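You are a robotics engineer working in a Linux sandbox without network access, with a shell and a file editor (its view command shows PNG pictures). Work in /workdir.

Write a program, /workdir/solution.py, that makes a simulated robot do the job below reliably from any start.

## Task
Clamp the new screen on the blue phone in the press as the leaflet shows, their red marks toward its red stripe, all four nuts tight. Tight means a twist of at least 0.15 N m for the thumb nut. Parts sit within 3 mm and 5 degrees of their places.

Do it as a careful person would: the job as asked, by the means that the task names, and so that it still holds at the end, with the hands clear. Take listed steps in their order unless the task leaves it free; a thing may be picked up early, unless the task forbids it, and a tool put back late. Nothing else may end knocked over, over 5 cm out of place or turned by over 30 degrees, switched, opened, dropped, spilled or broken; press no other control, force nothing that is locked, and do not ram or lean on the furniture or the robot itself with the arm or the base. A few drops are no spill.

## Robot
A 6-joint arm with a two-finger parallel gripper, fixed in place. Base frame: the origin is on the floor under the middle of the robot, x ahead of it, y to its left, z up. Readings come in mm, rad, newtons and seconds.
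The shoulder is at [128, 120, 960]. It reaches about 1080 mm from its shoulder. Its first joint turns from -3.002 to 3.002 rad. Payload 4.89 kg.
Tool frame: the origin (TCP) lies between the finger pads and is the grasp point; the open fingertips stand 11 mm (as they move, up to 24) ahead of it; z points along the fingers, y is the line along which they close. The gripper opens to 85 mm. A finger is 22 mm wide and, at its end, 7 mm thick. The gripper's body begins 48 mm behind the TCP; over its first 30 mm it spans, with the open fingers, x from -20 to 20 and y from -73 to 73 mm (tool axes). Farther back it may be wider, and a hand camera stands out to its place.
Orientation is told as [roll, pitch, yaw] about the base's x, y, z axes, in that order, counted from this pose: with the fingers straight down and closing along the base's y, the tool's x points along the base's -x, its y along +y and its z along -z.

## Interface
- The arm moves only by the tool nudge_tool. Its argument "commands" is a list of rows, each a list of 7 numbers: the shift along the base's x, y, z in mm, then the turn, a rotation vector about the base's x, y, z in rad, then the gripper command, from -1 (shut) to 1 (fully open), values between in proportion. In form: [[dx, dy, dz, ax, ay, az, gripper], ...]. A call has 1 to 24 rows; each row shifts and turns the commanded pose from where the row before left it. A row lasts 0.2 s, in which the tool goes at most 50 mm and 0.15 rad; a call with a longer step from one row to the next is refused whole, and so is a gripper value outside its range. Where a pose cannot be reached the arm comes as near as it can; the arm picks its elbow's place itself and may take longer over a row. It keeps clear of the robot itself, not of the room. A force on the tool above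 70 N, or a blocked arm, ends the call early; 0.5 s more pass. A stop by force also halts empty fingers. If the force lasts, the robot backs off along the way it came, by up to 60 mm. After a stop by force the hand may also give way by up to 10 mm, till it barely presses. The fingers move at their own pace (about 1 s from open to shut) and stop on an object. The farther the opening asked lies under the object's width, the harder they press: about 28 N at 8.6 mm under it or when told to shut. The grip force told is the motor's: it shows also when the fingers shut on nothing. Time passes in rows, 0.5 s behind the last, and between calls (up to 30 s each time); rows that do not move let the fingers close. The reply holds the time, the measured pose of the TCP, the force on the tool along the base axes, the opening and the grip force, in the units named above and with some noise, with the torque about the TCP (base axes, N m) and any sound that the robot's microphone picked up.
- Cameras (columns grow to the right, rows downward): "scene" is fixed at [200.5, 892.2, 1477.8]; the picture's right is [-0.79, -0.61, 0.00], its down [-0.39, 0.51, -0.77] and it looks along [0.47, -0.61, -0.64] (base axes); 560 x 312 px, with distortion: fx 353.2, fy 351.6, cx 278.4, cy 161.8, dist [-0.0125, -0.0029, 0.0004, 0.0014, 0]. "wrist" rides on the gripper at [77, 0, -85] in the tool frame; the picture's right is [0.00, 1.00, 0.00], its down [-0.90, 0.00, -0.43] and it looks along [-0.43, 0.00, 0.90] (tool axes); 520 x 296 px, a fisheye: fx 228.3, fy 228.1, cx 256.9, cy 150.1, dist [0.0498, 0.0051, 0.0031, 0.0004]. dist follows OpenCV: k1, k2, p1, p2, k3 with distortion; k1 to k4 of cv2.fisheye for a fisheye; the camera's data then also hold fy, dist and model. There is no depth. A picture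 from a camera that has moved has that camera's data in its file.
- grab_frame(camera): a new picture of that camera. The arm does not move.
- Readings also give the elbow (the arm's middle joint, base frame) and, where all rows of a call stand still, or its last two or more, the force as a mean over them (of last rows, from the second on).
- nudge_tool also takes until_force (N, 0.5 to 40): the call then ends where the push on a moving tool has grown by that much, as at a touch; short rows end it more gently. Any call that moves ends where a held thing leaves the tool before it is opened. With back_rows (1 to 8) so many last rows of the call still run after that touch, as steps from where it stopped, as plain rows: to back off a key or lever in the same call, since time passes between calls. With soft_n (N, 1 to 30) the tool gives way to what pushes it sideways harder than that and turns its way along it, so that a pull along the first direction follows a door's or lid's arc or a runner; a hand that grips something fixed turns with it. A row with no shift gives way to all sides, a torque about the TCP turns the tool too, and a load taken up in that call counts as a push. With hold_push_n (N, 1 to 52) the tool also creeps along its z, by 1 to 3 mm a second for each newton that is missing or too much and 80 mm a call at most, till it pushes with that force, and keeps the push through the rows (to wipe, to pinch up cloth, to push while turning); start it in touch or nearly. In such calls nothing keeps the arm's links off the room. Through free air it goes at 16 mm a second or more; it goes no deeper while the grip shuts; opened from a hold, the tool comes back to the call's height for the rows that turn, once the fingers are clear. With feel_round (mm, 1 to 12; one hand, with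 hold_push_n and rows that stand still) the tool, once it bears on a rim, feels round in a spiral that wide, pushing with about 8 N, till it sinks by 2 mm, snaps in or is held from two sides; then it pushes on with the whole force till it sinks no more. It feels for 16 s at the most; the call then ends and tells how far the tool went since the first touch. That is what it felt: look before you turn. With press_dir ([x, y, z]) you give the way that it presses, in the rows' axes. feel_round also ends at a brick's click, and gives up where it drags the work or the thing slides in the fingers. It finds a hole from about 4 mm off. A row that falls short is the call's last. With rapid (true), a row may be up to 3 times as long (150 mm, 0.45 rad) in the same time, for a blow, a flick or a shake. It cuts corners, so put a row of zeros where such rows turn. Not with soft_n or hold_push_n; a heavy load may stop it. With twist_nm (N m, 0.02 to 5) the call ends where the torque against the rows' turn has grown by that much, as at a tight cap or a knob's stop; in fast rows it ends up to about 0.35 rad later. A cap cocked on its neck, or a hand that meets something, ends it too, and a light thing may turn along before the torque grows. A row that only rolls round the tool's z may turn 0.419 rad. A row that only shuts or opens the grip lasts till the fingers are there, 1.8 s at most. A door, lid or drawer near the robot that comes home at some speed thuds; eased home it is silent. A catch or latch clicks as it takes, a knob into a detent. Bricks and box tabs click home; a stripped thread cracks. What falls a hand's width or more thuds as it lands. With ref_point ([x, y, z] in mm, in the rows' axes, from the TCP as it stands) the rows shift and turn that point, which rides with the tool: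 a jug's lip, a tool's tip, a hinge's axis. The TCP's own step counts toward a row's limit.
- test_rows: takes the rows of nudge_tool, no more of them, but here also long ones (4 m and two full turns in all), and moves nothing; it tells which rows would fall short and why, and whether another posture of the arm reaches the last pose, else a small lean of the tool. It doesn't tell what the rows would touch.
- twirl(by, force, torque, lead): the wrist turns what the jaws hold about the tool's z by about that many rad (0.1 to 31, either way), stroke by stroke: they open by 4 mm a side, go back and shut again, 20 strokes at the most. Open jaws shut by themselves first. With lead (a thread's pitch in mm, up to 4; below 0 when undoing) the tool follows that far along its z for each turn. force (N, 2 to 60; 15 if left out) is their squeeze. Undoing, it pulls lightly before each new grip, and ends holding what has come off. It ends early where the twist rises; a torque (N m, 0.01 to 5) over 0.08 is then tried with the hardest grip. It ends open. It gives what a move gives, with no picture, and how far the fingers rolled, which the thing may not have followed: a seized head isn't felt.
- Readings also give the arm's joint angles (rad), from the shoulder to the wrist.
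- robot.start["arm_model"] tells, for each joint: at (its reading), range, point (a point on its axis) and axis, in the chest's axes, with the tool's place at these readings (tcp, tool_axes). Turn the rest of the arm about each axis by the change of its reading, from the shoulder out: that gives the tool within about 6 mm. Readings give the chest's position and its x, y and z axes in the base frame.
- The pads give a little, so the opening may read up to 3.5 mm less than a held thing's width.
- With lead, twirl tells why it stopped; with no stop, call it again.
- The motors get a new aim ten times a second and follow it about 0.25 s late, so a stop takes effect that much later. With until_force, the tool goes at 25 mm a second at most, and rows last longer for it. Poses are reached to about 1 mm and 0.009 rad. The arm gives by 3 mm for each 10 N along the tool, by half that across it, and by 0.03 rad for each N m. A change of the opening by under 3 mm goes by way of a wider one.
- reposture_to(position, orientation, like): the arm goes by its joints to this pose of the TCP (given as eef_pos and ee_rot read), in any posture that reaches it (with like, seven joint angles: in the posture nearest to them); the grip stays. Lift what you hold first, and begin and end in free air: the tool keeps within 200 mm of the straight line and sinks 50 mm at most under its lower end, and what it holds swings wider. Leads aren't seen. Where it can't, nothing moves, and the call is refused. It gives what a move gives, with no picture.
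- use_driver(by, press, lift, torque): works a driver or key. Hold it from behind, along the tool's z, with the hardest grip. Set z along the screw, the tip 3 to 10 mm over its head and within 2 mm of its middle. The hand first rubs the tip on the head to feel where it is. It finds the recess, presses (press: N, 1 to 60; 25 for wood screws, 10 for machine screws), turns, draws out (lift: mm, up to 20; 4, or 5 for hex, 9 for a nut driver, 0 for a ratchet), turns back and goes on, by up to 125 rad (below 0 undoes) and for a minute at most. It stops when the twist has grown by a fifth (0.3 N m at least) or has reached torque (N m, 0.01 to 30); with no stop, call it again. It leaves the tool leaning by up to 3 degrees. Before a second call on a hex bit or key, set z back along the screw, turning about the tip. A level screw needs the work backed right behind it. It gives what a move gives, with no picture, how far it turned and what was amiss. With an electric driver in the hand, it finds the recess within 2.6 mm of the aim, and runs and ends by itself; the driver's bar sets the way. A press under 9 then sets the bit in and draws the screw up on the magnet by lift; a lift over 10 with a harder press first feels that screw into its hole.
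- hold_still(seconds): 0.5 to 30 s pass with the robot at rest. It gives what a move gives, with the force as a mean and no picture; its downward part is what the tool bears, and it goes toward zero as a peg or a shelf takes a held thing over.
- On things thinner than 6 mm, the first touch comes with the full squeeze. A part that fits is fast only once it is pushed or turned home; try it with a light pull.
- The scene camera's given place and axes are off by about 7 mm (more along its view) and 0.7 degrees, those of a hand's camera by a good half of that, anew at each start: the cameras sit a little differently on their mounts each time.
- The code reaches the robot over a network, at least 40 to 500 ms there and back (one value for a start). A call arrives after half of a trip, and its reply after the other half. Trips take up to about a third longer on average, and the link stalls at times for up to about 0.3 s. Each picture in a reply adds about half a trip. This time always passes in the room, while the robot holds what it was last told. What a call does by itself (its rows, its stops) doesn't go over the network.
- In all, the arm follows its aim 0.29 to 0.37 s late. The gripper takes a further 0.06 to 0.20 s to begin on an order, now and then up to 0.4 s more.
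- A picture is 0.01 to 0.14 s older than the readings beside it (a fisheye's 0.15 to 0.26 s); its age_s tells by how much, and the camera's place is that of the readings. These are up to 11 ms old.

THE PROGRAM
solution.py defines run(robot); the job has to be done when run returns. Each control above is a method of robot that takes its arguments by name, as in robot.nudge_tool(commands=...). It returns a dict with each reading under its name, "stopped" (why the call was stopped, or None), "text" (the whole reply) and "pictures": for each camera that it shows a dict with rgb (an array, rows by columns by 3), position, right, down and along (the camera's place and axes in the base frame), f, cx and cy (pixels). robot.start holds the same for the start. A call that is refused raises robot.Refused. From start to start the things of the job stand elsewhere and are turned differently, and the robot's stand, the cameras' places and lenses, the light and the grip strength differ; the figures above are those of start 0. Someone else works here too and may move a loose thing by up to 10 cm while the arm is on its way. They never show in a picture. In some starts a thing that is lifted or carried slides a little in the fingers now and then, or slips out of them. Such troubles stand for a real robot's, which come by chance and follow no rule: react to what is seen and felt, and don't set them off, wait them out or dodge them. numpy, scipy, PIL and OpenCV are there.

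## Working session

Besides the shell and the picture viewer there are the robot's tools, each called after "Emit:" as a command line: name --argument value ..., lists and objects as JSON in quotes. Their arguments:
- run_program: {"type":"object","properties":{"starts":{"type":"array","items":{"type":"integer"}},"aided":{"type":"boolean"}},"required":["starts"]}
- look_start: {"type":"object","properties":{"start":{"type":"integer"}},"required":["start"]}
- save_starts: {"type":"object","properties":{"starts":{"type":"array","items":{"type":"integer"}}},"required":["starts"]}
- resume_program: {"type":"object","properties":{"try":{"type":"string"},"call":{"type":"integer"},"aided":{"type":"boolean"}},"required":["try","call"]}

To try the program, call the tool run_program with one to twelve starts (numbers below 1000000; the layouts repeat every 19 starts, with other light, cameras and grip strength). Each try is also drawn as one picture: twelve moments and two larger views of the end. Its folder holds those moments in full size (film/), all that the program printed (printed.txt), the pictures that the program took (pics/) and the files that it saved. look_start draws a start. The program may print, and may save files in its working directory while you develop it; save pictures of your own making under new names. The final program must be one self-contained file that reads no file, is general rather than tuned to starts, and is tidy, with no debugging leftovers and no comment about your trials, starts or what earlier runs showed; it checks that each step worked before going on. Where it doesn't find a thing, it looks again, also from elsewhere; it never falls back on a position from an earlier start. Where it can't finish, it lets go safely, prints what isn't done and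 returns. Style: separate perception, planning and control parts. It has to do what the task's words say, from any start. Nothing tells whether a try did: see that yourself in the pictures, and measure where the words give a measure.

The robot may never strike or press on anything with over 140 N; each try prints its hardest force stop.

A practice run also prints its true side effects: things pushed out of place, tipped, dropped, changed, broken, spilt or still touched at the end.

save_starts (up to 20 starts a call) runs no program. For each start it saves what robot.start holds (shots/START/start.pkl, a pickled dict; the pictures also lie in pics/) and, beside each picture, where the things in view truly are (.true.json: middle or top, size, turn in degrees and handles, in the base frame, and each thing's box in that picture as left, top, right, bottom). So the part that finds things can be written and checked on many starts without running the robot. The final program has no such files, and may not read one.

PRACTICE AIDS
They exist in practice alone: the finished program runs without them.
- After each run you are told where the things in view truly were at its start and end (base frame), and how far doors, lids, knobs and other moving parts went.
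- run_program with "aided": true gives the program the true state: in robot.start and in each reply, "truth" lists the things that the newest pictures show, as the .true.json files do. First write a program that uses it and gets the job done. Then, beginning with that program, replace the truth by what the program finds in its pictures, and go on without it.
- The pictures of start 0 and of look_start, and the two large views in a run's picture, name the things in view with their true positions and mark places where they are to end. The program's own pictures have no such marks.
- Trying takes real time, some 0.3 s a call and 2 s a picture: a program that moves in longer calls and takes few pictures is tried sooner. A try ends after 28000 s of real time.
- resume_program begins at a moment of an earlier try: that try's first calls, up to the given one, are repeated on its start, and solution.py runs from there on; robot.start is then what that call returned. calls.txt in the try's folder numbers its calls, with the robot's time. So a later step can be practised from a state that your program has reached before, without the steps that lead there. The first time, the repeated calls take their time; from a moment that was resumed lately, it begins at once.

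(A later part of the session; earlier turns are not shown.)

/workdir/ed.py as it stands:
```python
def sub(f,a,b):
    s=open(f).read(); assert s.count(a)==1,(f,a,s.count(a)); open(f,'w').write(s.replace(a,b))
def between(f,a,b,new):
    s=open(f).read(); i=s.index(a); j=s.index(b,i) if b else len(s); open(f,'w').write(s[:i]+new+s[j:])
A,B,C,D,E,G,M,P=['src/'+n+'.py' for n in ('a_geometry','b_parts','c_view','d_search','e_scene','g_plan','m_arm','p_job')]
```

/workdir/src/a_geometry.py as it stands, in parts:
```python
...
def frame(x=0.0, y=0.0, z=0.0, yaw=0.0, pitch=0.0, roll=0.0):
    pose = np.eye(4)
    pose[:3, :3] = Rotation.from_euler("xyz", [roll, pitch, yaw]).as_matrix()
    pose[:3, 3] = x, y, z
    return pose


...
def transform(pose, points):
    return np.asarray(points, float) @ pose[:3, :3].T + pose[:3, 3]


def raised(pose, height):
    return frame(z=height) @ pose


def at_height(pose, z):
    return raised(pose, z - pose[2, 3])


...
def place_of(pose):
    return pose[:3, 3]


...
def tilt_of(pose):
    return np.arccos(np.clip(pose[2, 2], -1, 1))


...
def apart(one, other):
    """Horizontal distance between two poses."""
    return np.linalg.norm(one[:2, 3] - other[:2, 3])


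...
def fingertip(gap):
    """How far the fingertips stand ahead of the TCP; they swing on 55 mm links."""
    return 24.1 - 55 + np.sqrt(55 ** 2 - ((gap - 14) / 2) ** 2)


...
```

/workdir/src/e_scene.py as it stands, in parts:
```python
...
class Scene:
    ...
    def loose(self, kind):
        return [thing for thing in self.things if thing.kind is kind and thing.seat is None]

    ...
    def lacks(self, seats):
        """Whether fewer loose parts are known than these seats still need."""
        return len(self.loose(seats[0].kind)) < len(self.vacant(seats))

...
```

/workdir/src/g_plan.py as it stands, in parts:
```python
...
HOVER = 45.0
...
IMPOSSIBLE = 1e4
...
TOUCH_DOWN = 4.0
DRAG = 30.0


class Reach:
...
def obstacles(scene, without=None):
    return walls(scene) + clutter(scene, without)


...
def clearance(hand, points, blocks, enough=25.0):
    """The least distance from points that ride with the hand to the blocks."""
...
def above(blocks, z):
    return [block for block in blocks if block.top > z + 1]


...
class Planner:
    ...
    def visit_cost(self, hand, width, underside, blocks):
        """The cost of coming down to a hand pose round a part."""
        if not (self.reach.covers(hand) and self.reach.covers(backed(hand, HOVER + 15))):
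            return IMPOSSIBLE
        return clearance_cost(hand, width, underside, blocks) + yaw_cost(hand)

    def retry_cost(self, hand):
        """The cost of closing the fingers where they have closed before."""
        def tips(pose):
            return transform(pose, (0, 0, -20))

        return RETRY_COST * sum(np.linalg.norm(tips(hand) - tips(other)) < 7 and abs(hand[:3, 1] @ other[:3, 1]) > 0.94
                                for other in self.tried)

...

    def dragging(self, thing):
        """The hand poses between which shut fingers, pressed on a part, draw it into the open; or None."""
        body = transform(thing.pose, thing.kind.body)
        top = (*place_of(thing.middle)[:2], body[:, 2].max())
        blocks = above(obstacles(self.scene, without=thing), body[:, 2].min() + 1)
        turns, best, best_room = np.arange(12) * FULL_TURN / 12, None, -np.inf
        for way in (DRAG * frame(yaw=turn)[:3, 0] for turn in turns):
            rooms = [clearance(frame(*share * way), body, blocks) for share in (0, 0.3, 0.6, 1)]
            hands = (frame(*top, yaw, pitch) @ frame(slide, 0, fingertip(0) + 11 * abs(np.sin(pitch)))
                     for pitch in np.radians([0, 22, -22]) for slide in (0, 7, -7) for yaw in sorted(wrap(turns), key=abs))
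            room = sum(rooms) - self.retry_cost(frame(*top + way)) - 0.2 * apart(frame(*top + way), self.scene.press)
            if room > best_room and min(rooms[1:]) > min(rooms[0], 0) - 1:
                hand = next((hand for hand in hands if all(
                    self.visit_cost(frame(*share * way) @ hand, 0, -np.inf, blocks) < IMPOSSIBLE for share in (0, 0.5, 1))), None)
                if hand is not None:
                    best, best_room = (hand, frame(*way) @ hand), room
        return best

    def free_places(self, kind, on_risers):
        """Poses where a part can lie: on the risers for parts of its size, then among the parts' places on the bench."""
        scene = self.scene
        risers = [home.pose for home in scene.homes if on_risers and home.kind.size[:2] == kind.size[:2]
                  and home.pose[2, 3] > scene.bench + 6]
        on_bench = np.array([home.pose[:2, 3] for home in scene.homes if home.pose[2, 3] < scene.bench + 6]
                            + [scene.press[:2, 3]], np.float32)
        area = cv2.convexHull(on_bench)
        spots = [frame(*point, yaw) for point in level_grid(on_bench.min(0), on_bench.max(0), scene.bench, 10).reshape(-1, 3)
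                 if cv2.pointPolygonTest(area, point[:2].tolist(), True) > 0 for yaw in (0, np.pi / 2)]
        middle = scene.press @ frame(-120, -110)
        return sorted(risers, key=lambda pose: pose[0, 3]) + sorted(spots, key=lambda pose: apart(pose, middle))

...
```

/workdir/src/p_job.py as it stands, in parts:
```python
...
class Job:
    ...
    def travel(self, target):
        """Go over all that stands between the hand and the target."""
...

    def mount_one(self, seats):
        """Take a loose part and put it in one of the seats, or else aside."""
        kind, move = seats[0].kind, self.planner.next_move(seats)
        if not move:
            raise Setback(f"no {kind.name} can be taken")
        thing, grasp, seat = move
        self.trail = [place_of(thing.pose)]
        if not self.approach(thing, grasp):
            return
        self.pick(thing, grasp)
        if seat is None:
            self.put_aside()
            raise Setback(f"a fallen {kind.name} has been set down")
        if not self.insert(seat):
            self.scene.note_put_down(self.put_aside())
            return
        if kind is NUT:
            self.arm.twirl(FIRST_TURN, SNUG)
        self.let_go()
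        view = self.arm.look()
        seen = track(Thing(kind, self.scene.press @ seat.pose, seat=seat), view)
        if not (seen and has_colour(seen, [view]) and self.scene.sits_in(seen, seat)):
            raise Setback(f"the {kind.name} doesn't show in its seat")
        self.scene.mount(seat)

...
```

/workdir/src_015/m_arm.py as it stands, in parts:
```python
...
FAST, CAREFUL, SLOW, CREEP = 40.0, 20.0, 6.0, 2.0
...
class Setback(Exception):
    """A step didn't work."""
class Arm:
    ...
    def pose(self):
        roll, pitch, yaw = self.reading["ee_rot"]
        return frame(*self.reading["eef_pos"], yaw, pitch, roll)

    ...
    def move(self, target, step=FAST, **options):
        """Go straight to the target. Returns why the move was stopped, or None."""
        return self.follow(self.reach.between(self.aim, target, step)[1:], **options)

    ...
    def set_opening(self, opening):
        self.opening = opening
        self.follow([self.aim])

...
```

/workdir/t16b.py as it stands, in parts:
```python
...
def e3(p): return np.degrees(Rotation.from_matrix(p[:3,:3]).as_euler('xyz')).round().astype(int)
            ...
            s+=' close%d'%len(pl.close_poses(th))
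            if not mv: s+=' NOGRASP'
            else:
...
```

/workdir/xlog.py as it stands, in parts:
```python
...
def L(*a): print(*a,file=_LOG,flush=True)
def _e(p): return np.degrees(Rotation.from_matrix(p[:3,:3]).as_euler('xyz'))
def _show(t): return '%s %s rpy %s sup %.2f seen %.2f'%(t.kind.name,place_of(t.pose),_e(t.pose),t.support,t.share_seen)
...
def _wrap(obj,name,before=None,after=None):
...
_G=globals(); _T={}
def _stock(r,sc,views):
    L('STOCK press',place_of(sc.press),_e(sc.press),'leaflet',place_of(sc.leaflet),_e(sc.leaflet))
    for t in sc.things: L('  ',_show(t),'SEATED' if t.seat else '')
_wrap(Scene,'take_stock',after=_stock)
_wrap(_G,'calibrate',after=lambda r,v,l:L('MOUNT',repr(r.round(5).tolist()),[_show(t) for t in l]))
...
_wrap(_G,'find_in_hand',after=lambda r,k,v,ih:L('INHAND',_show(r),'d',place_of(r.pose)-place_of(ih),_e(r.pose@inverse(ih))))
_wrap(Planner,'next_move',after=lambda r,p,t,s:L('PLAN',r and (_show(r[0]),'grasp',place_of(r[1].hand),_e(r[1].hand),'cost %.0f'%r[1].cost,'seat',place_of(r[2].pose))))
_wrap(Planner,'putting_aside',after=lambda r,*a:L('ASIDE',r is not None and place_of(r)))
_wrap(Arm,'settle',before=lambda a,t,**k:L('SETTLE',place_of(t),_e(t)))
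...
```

```bash
cd /workdir && cat > e6.py <<'E'
from ed import *
between(G,'    def dragging(','    def free_places(','''    def dragging(self, thing):
        """The hand poses between which shut fingers, pressed on a part, draw it into the open; or None."""
        body = transform(thing.pose, thing.kind.body)
        blocks = above(obstacles(self.scene, without=thing), body[:, 2].min() + 1)
        top, turns = place_of(raised(thing.middle, thing.kind.size[2] / 2)), np.radians(np.arange(-180, 180, 30))

        def is_free(hand):
            return self.visit_cost(hand, 0, -np.inf, blocks) < IMPOSSIBLE

        hands = list(filter(is_free, (frame(*top, yaw, np.radians(pitch)) @ frame(-contact, 0, fingertip(0))
                                      for pitch, contact in DRAG_CONTACTS for yaw in sorted(turns, key=abs))))
        options = []
        for way in (DRAG * frame(yaw=turn)[:3, 0] for turn in turns):
            rooms = [clearance(frame(*share * way), body, blocks) for share in np.linspace(0, 1, 5)]
            hand = next((hand for hand in hands if is_free(frame(*way / 2) @ hand) and is_free(frame(*way) @ hand)), None)
            if hand is not None and min(rooms) > min(rooms[0], 0) - 1:
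                end = frame(*way) @ hand
                options.append((self.retry_cost(end) + 0.2 * apart(end, self.scene.press) - sum(rooms), (hand, end)))
        return min(options, key=lambda option: option[0], default=(0, None))[1]

''')
sub(G,'DRAG = 30.0','''DRAG = 30.0
# Pitches of the shut fingers, in degrees, and where along the hand's x their tips then press.
DRAG_CONTACTS = ((0, 0), (0, 9), (0, -9), (25, 11), (-25, -11), (45, 11))''')
sub(P,'''    def mount_one(self, seats):''','''    def drag(self, thing):
        """Draw a part that the fingers can't get round into the open."""
        stroke = self.planner.dragging(thing)
        if stroke:
            arm, (start, end) = self.arm, stroke
            self.planner.tried.append(end)
            arm.set_opening(0)
            self.travel(raised(start, HOVER))
            arm.move(raised(start, -4), CREEP, until_force=3)
            arm.move(raised(arm.aim, -1.5))
            arm.move(at_height(end, arm.aim[2, 3]), CREEP, until_force=15)

    def mount_one(self, seats):''')
sub(P,'''        if not move:
            raise Setback(f"no {kind.name} can be taken")
''','''        if not move:
            for thing in self.scene.loose(kind)[:1]:
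                self.drag(thing)
            raise Setback(f"no {kind.name} can be taken")
''')
sub('xlog.py',"def _stock(r,sc,views):","def _stock(r,sc,views):\n    _T['sc']=sc")
sub('xlog.py',"_wrap(Scene,'take_stock',after=_stock)","""_wrap(Scene,'find_laid_out',after=_stock)
_wrap(Scene,'fallen',after=lambda r,sc,s,v,p,m:sc.lacks(s) and L('FALLEN',m,' | '.join(_show(t)[:-10]+'r'*t.resting for t in r[:3])))
_wrap(Planner,'dragging',after=lambda r,p,t:L('DRAG',r and (place_of(r[0]),_e(r[0]),place_of(r[1])-place_of(r[0]))))""")
sub('xlog.py',"after=lambda r,p,t,s:L('PLAN',r and (_show(r[0]),'grasp',place_of(r[1].hand),_e(r[1].hand),'cost %.0f'%r[1].cost,'seat',place_of(r[2].pose)))","after=lambda r,p,s:L('PLAN',r and (_show(r[0]),'grasp',place_of(r[1].hand),_e(r[0].pose@r[1].hand),'w',r[1].width,'cost %.0f'%r[1].cost,'seat',r[2] and place_of(r[2].pose)))")
sub('xlog.py',"L('ASIDE',r is not None and place_of(r))","L('ASIDE',r is not None and (place_of(r),_e(r),'left %.0f'%np.degrees(tilt_of(r@a[1].pose))))")
sub('xlog.py',">4500",">6000")
sub('t16b.py',"if not mv: s+=' NOGRASP'","if not mv: k=pl.dragging(th); s+=' NOGRASP drag %s'%(k and (e3(k[0]),(place_of(k[1])-place_of(k[0])).round()),)")
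E
python3 e6.py; rm v/fall_stop11.pkl
export OMP_NUM_THREADS=1 OPENBLAS_NUM_THREADS=1; (timeout 570 python3 t16b.py stop:11 bar:4,6,7,11 pad:0,1,5,6 plate:0,2,3,6,9 > o1.txt 2>&1 & timeout 570 python3 t16b.py washer:0,11,23 phone:4,8,9 screen:0,1,3,6,8 > o2.txt 2>&1; wait); cat o1.txt o2.txt
```

```text
stop 11 t177 z10: 0.89r t180 d1 60s close4 RESCUE w26 c115 hand[  0 -22 -93] aside[  0  54 -90] left104 at[-122 -116    5] 3s
bar 4 t12 z46: 0.82 t12 d1 | 0.72 t98 d84 33s close4 RESCUE w20 c1 hand[-2  0 89] aside[ 0 12 90] left0 at[-152 -147  -12] 2s
bar 6 t3 z8: 0.85 t4 d1 33s close3 seat w20 c12 hand[ 2  3 27] 1s
bar 7 t7 z11: 0.93 t7 d1 | 0.62 t43 d89 33s close4 RESCUE w20 c1 hand[ 2  0 88] aside[ 0  7 90] left0 at[ -68 -154  -12] 3s
bar 11 t24 z28: 0.81 t24 d1 | 0.64 t82 d119 35s close4 RESCUE w20 c15 hand[ -1   0 -90] aside[  0 -24   0] left0 at[-115 -126  -12] 9s
pad 0 t18 z14: 0.95 t18 d1 26s close4 RESCUE w58 c72 hand[-8  0 -2] aside[ 0  0 -2] left0 at[-114  153    0] 31s
pad 1 t11 z12: 0.93 t14 d1 25s close4 RESCUE w58 c60 hand[-14   0   1] aside[ 0  0 90] left0 at[ -74 -155  -12] 24s
pad 5 t69 z30: 0.91 t69 d1 25s close4 RESCUE w5 c48 hand[21  0  0] aside[ 45   0 -88] left45 at[ -59 -154   10] 15s
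pad 6 t9 z12: 0.95 t12 d3 25s close4 RESCUE w58 c35 hand[-12   0  -5] aside[0 1 5] left0 at[-102  219    0] 12s
plate 0 t15 z15: 1.00 t14 d1 21s close4 RESCUE w58 c30 hand[-14   0  -2] aside[ 0  0 -2] left0 at[-114  153    0] 9s
plate 2 t0 z24: 0.67 t34 d148 | 0.66 t34 d169 | 0.65 t61 d29 18s
plate 3 t63 z28: 0.83 t64 d1 | 0.70 t23 d144 21s close4 RESCUE w8 c46 hand[26  0  0] aside[45  0 90] left45 at[ -99 -267    9] 21s
plate 6 t16 z16: 1.00 t15 d2 | 0.62 t35 d140 20s close4 RESCUE w58 c26 hand[15  0 -1] aside[ 0  0 -1] left0 at[-88 137   0] 5s
plate 9 t8 z33: 0.99 t8 d1 | 0.70 t34 d93 | 0.64 t28 d109 17s close4 RESCUE w58 c23 hand[ 8  0 -2] aside[ 0  1 -2] left0 at[-102  148    0] 6s
washer 0 t0 z14: 0.84r t0 d1 | 0.62 t88 d16 | 0.61 t70 d36 0s close4 NOGRASP drag None 31s
washer 11 t54 z12: 1.00 t51 d1 0s close4 RESCUE w18 c42 hand[-4  0 99] aside[  0  50 -60] left0 at[  -8 -110   -1] 17s
washer 23 t0 z44: 0.81 t11 d1 | 0.63 t122 d72 | 0.61 t89 d136 0s close4 RESCUE w18 c41 hand[ -3   0 -66] aside[ 0 10  0] left0 at[   5 -247   -1] 17s
phone 4 t8 z26: 1.00 t8 d1 55s close4 RESCUE w58 c1 hand[ 4  0 -4] aside[ 0 -8 -1] left0 at[-88 137   0] 1s
phone 8 t28 z17: 0.96 t28 d1 52s close4 RESCUE w8 c114 hand[42  0 -2] aside[45  0 90] left45 at[-145 -148    9] 81s
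phone 9 t11 z29: 1.00 t11 d1 50s close4 RESCUE w58 c11 hand[3 0 1] aside[  0 -11  -2] left0 at[-102  148    1] 2s
screen 0 t20 z11: 0.96 t18 d1 59s close4 NOGRASP drag (array([  0,   0, -90]), array([30.,  0.,  0.])) 137s
screen 1 t9 z10: 0.86 t9 d1 44s close4 RESCUE w58 c41 hand[0 0 0] aside[0 0 0] left0 at[-93 137   0] 9s
```

```bash
cd /workdir && ls && wc -l src/*.py xdrop.py xlog.py && cat mk.sh && cat src/a_geometry.py src/b_parts.py
```

```text
__pycache__
cal0.py
cal1.py
cat.py
cat2.py
dev.py
devlib.py
e1.py
e2.py
e3.py
e4.py
e5.py
e6.py
ed.py
geo.py
lg.sh
m1.py
m2.py
m3.py
m4.py
m5.py
mk.sh
mount0.npy
o1.txt
o2.txt
pics
runs
shots
sm.sh
solution.py
src
src_014
src_015
st.py
start0
t1.py
t10.py
t11.py
t12.py
t13.py
t14.py
t15.py
t16.py
t16b.py
t17.py
t2.py
t3.py
t4.py
t4s.py
t5.py
t6.py
t7.py
t8.py
t9.py
v
x0.npy
x1.py
x2.py
x3.py
x4.py
x5.py
xarm.py
xdrop.py
xlib.py
xlog.py
xpinch.py
  256 src/a_geometry.py
   95 src/b_parts.py
  247 src/c_view.py
  229 src/d_search.py
  135 src/e_scene.py
  412 src/g_plan.py
   98 src/m_arm.py
  312 src/p_job.py
   51 xdrop.py
   58 xlog.py
 1893 total
#!/bin/bash
cd /workdir; cat src/[a-z]_*.py "$@" > solution.py; python3 -m py_compile solution.py
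"""Clamp the new screen on the blue phone in the screen press, as the leaflet shows.

Leaflet order: four corner stops, phone, screen, rubber pad, pressure plate,
two clamp bars, four washers, four thumb nuts.

Lengths are in mm and angles in rad. A pose is a 4x4 matrix in the base frame. A part's
frame has its origin in the middle of its underside. The hand frame has its origin at the
TCP, y along the closing line, z up the fingers and the camera on its -x side.
"""
import itertools
from dataclasses import dataclass, replace
from functools import cached_property, lru_cache

import cv2
import numpy as np
from scipy.fft import fft2, ifft2
from scipy.ndimage import gaussian_filter1d
from scipy.optimize import linear_sum_assignment
from scipy.spatial.transform import Rotation

# ======================================================================================
# Geometry of the hand and of the parts
# ======================================================================================


def frame(x=0.0, y=0.0, z=0.0, yaw=0.0, pitch=0.0, roll=0.0):
    pose = np.eye(4)
    pose[:3, :3] = Rotation.from_euler("xyz", [roll, pitch, yaw]).as_matrix()
    pose[:3, 3] = x, y, z
    return pose


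def twist(vector):
    """Pose from a shift and a rotation vector."""
    pose = np.eye(4)
    pose[:3, :3] = Rotation.from_rotvec(vector[3:]).as_matrix()
    pose[:3, 3] = vector[:3]
    return pose


def inverse(pose):
    return np.linalg.inv(pose)


def transform(pose, points):
    return np.asarray(points, float) @ pose[:3, :3].T + pose[:3, 3]


def raised(pose, height):
    return frame(z=height) @ pose


def at_height(pose, z):
    return raised(pose, z - pose[2, 3])


def at_place(pose, place):
    return frame(*(place - pose[:3, 3])) @ pose


def backed(hand, distance):
    """A hand pose drawn back upward; a steeply rolled hand goes at right angles to its closing line."""
    across = hand[:3, 1] * (abs(hand[2, 1]) > 0.2)
    way = (0, 0, 1) - across * across[2]
    return frame(*distance * way / np.linalg.norm(way)) @ hand


def place_of(pose):
    return pose[:3, 3]


def yaw_of(pose):
    return np.arctan2(pose[1, 0], pose[0, 0])


def tilt_of(pose):
    return np.arccos(np.clip(pose[2, 2], -1, 1))


def turn_between(start, end):
    """Rotation vector, in base axes, that takes one pose's axes to the other's."""
    return Rotation.from_matrix(end[:3, :3] @ start[:3, :3].T).as_rotvec()


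def apart(one, other):
    """Horizontal distance between two poses."""
    return np.linalg.norm(one[:2, 3] - other[:2, 3])


def wrap(angle, period=2 * np.pi):
    return (angle + period / 2) % period - period / 2


def rectangle(length, width, x=0.0, y=0.0, corner=0.0):
    """Outline of a rectangle, with rounded corners if a radius is given."""
    points = []
    for quarter, (sx, sy) in enumerate([(1, 1), (-1, 1), (-1, -1), (1, -1)]):
        for angle in (quarter + np.linspace(0, 1, 4 if corner else 1)) * np.pi / 2:
            points.append([x + sx * (length / 2 - corner) + corner * np.cos(angle),
                           y + sy * (width / 2 - corner) + corner * np.sin(angle)])
    return np.array(points)


def circle(diameter, x=0.0, y=0.0, sides=24):
    angles = np.arange(sides) * 2 * np.pi / sides
    return np.c_[x + diameter / 2 * np.cos(angles), y + diameter / 2 * np.sin(angles)]


def prism(outline, *heights):
    """Corners of an outline repeated at the given heights."""
    return np.vstack([np.c_[outline, np.full(len(outline), float(z))] for z in heights])


def box(xs, ys, zs):
    return np.array(list(itertools.product(xs, ys, zs)), float)


def fill_in(corners, spacing):
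    """Points on all the lines between a convex piece's corners."""
    return np.vstack([np.linspace(one, other, int(np.linalg.norm(other - one) / spacing) + 2)
                      for one, other in itertools.combinations(corners, 2)])


class Block:
    """A box that stands on a pose's origin."""

    def __init__(self, pose, size):
        self.half = np.array(size) / 2
        self.to_own = inverse(pose @ frame(z=self.half[2]))
        self.top = transform(pose, prism(rectangle(*size[:2]), 0, size[2]))[:, 2].max()

    def distances(self, points):
        outside = np.abs(transform(self.to_own, points)) - self.half
        return np.linalg.norm(np.maximum(outside, 0), axis=-1) + np.minimum(outside.max(-1), 0)


def fingertip(gap):
    """How far the fingertips stand ahead of the TCP; they swing on 55 mm links."""
    return 24.1 - 55 + np.sqrt(55 ** 2 - ((gap - 14) / 2) ** 2)


def finger_solids(gap):
    """Convex pieces of both fingers in the hand frame: pad, knuckle and links."""
    end, half = -fingertip(gap), gap / 2
    knee = (63 + 0.1 * gap, 62 + 0.28 * gap)
    links = [(half + 2, end + 38), (half + 32, end + 44), knee, (35, 90), (13, 75), (13, 60)]
    one = [box((-11, 11), (half, half + 7), (end, end + 38)),
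           box((-8, 8), (half + 7, half + 14), (end + 12, end + 38)),
           np.array([(x, y, z) for x in (-19, 19) for y, z in links], float)]
    return one + [solid * [1, -1, 1] for solid in one]


OPEN = 85.0
PALM = box((-32, 32), (-38, 38), (62, 75))
UPPER_HAND = [box((-115, -40), (-25, 25), (70, 125)), box((35, 62), (-20, 20), (80, 130)),
              prism(circle(84, sides=8), 75, 300)]


@dataclass
class Edge:
    """A convex piece whose outline shows in pictures, and the colour change to look for there.

    With a sign, the first mix of red, green and blue is higher (+1) or lower (-1) inside the
    outline. With sign 0 any change in the mixes counts. A flat mark faces up (+1) or down (-1).
    """
    corners: np.ndarray
    mixes: tuple
    sign: int = 0
    facing: int = 0

    @property
    def solid(self):
        return not self.facing


def printed(outline, z, mixes, sign):
    return Edge(prism(outline, z), mixes, sign, facing=1)


def hole(outline, top, mixes):
    """Both mouths of a hole through a part."""
    return [printed(outline, top, mixes, -1), Edge(prism(outline, 0), mixes, -1, facing=-1)]


@dataclass(eq=False)
class Kind:
    """A kind of part, which looks the same after a turn by its period (0 if it is round).

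    Each of its colours is a test with the points at which that holds. The fingers close across
    its width, with their tips at one of the given heights over its underside. They may be shifted
    along the part, and rolled about its length by some degrees. After a fall it may lie at a
    pitch and roll, in degrees, at which it rests on a level or leans on something.
    """
    name: str
    size: tuple
    period: float
    edges: list
    colours: list
    tips: tuple = ()
    shifts: tuple = (0,)
    rolls: tuple = (0,)
    rests: tuple = ((0, 0),)
    leans: tuple = ()

    @cached_property
    def body(self):
        """The corners of its solid pieces."""
        return np.vstack([edge.corners for edge in self.edges if edge.solid]
                         or [prism(rectangle(*self.size[:2]), 0, self.size[2])])

    def laid(self, pose):
        """The pose moved so that the part's middle is over the origin and its lowest point at height 0."""
        x, y, _ = transform(pose, (0, 0, self.size[2] / 2))
        return frame(-x, -y, -transform(pose, self.body)[:, 2].min()) @ pose

    def lying(self, angles):
        return self.laid(frame(0, 0, 0, 0, *np.radians(angles))) if any(angles) else np.eye(4)


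@dataclass(eq=False)
class Seat:
    """Where a part belongs in the press's frame, and how far above that it meets its guides and comes to rest."""
    kind: Kind
    pose: np.ndarray
    entry: float
    rest: float = 0.0


def is_orange(rgb):
    red, green, blue = np.moveaxis(rgb, -1, 0)
    return (red > 1.3 * green) & (red > 1.8 * blue)


def is_yellow(rgb):
    red, green, blue = np.moveaxis(rgb, -1, 0)
    return (green - blue > 0.35 * green + 10) & (green > 0.68 * red) & (red > 0.85 * green)


def is_brass(rgb):
    red, green, blue = np.moveaxis(rgb, -1, 0)
    return (blue < 0.7 * green) & (green > 0.54 * red) & (red > 0.85 * green)


def is_teal(rgb):
    red, green, blue = np.moveaxis(rgb, -1, 0)
    return (green - red > 0.2 * green + 5) & (blue - red > 0.2 * blue + 5)


def is_blue(rgb):
    return rgb[..., 2] > 1.1 * rgb[..., 0]


def is_grey(rgb):
    return rgb.min(-1) > 0.55 * rgb.max(-1)


RED = ((1, -0.5, -0.5),)
BRIGHT = ((0.4, 0.4, 0.2),)
RED_ONLY = ((1, 0, 0),)
YELLOW = ((0.5, 0.5, -1),)
BRASS = ((0.5, 0.5, -1), (0.12, 0.12, 0.12))
ANY_COLOUR = ((0.6, 0, 0), (0, 0.6, 0), (0, 0, 0.6))

FULL_TURN = 2 * np.pi
SLAB = rectangle(130, 58, corner=4)
SLAB_PATCH = rectangle(60, 20)
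SLAB_SHIFTS = (0, 6, -6, 12, -12, -25)
RED_MARK = rectangle(7.5, 32, 59)
STOP_HOLE = -6.0
STOP_FIN = np.array([(x, y, z) for y in (-0.5, 13) for x, z in ((1, 16), (-1, 16), (-0.3, 19), (-2, 19))])
SLAB_LEANS = ((15, 0), *itertools.product((0, 15, -15), (30, 60)))
MARKED_LEANS = (*SLAB_LEANS, *((-pitch, -roll) for pitch, roll in SLAB_LEANS))

# A corner stop's hole is in its (-x, -y) corner and its notch opens toward (+x, +y).
STOP = Kind("corner stop", (26, 26, 19), FULL_TURN, [
    Edge(box((-13, 1), (-13, 13), (0, 16.2)), RED, 1),
    Edge(box((-13, 13), (-13, 1), (0, 16.2)), RED, 1),
    Edge(STOP_FIN, RED, 1),
    Edge(STOP_FIN[:, [1, 0, 2]], RED, 1),
    *hole(rectangle(6.5, 6.5, STOP_HOLE, STOP_HOLE), 16.2, RED_ONLY)],
    [(is_orange, prism([(-8, 6), (6, -8), (-5, 4), (4, -5)], 16))],
    tips=(3, 8, 13), shifts=(0, 4, -4), rolls=(0, 7, -7),
    rests=((0, 0), (0, 180), (0, 165), (-15, 180), (90, 0), (-90, 0), (0, 90), (0, -90), (45, -90)),
    leans=((40, 0), (-40, 0), (0, 40), (0, -40)))
# The phone and the screen have their red marks toward +x.
PHONE = Kind("blue phone", (130, 58, 8), FULL_TURN, [
    printed(RED_MARK, 8, RED, 1),
    printed(rectangle(122, 50), 8, BRIGHT, 1),
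    printed(rectangle(63, 45, -6.4), 8, BRIGHT, -1),
    printed(rectangle(15.4, 16.2, -49.3), 8, RED, 1),
    printed(rectangle(20, 27, 40.1, 8), 8, RED, 1)],
    [(is_blue, box((-30, 0, 30), (-27.3, 27.3), (8,)))], tips=(0,), shifts=SLAB_SHIFTS, leans=MARKED_LEANS)
SCREEN = Kind("new screen", (130, 58, 2), FULL_TURN, [
    printed(RED_MARK, 2, RED, 1),
    Edge(prism(SLAB, 0, 2), ANY_COLOUR)],
    [(is_grey, box((-49, 40), (2, 5), (2,))), (is_orange, box((59,), (-9, 0, 9), (2,)))],
    tips=(-3.5,), shifts=SLAB_SHIFTS, leans=MARKED_LEANS)
PAD = Kind("rubber pad", (130, 58, 5), np.pi, [Edge(prism(SLAB, 0, 5), YELLOW, 1)],
           [(is_yellow, prism(SLAB_PATCH, 5))], tips=(-2,), shifts=SLAB_SHIFTS, leans=SLAB_LEANS)
PLATE = Kind("pressure plate", (130, 58, 8), np.pi, [printed(SLAB, 7.7, ANY_COLOUR, 0)],
             [(is_grey, prism(SLAB_PATCH, 8))], tips=(0,), shifts=SLAB_SHIFTS, leans=SLAB_LEANS)
BAR = Kind("clamp bar", (116, 20, 9), np.pi, [
    Edge(prism(rectangle(116, 19.8), 0, 9), BRIGHT, -1),
    *hole(circle(7, 48, sides=12), 9, BRIGHT),
    *hole(circle(7, -48, sides=12), 9, BRIGHT)],
    [(is_grey, prism(rectangle(60, 6), 9))],
    tips=(0,), shifts=(0, 12, -12, 25, -25), rolls=(0, 4, -4, 7, -7, 10, -10),
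    rests=((0, 0), (0, 90)), leans=((20, 0), (20, 90), (0, 45), (20, 45), (-20, 45)))
WASHER = Kind("washer", (18, 18, 4), 0, [
    Edge(prism(circle(18), 0.6, 3.8), ANY_COLOUR),
    *hole(circle(6.7, sides=12), 3.8, RED_ONLY)],
    [(is_grey, prism(circle(12.5, sides=6), 4))], tips=(-1.5,), leans=((0, 30), (0, 60), (0, 90)))
NUT = Kind("thumb nut", (26, 26, 16), 0, [
    Edge(np.vstack([prism(circle(25.2), 6, 15), prism(circle(23.6), 16)]), BRASS),
    Edge(prism(circle(14), 0, 6), BRASS),
    *hole(circle(6.2, sides=12), 16, RED_ONLY)],
    [(is_brass, prism(circle(16, sides=6), 16))], tips=(5, 9, 13), shifts=(0, 4, -4),
    rests=((0, 0), (0, 47), (0, 90), (0, 180)), leans=((0, 135),))

# The press's frame lies in the middle of its top face, with x toward the red stripe.
PRESS = Kind("press", (200, 130, 12), FULL_TURN, [
    printed(rectangle(9, 44, 90.5), 0, RED, 1),
    Edge(prism(rectangle(199.8, 129.7, corner=6), -0.2), BRIGHT)],
    [(is_orange, prism(rectangle(3, 30, 90.5), 0))])
PEGS = [frame(-72.4, -36.4), frame(72.4, -36.4, 0, np.pi / 2),
        frame(72.4, 36.4, 0, np.pi), frame(-72.4, 36.4, 0, -np.pi / 2)]
PEG_SIZE = (6, 6, 10)
STUDS = [(30, 48), (-30, -48), (30, -48), (-30, 48)]
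STUD_SIZE = (6, 6, 42)
THREAD_PITCH = 1.0

# The flat parts and the washers are laid out on two mats, each on risers as high as the press.
MAT_HEIGHT = 4.0
SLAB_MAT, SLAB_RISER, SLAB_RISER_PLACES = (266, 176, MAT_HEIGHT), (14, 40, 12), (37.5, -37.5)
WASHER_MAT, WASHER_RISER = (184, 36, MAT_HEIGHT), (11, 20, 12)

# The leaflet's frame lies in the middle of its foot, with x toward its back.
LEAFLET_SIZE = (420.0, 297.0)
LEAFLET_LEAN = np.radians(20)
# How far behind the leaflet's foot the hand may go, and from which height over the bench on.
BACK_ROOM = ((148, 0), (96, 190))

STEPS = [
    [Seat(STOP, peg @ frame(-STOP_HOLE, -STOP_HOLE), 10) for peg in PEGS],
    [Seat(PHONE, frame(), 19)],
    [Seat(SCREEN, frame(z=8), 11)],
    [Seat(PAD, frame(z=10), 9)],
    [Seat(PLATE, frame(z=15), 4)],
    [Seat(BAR, frame(x, 0, 23, np.pi / 2), 19) for x in (30, -30)],
    [Seat(WASHER, frame(x, y, 32), 10) for x, y in STUDS],
    [Seat(NUT, frame(x, y, 36), 6, rest=4.5) for x, y in STUDS]]
```

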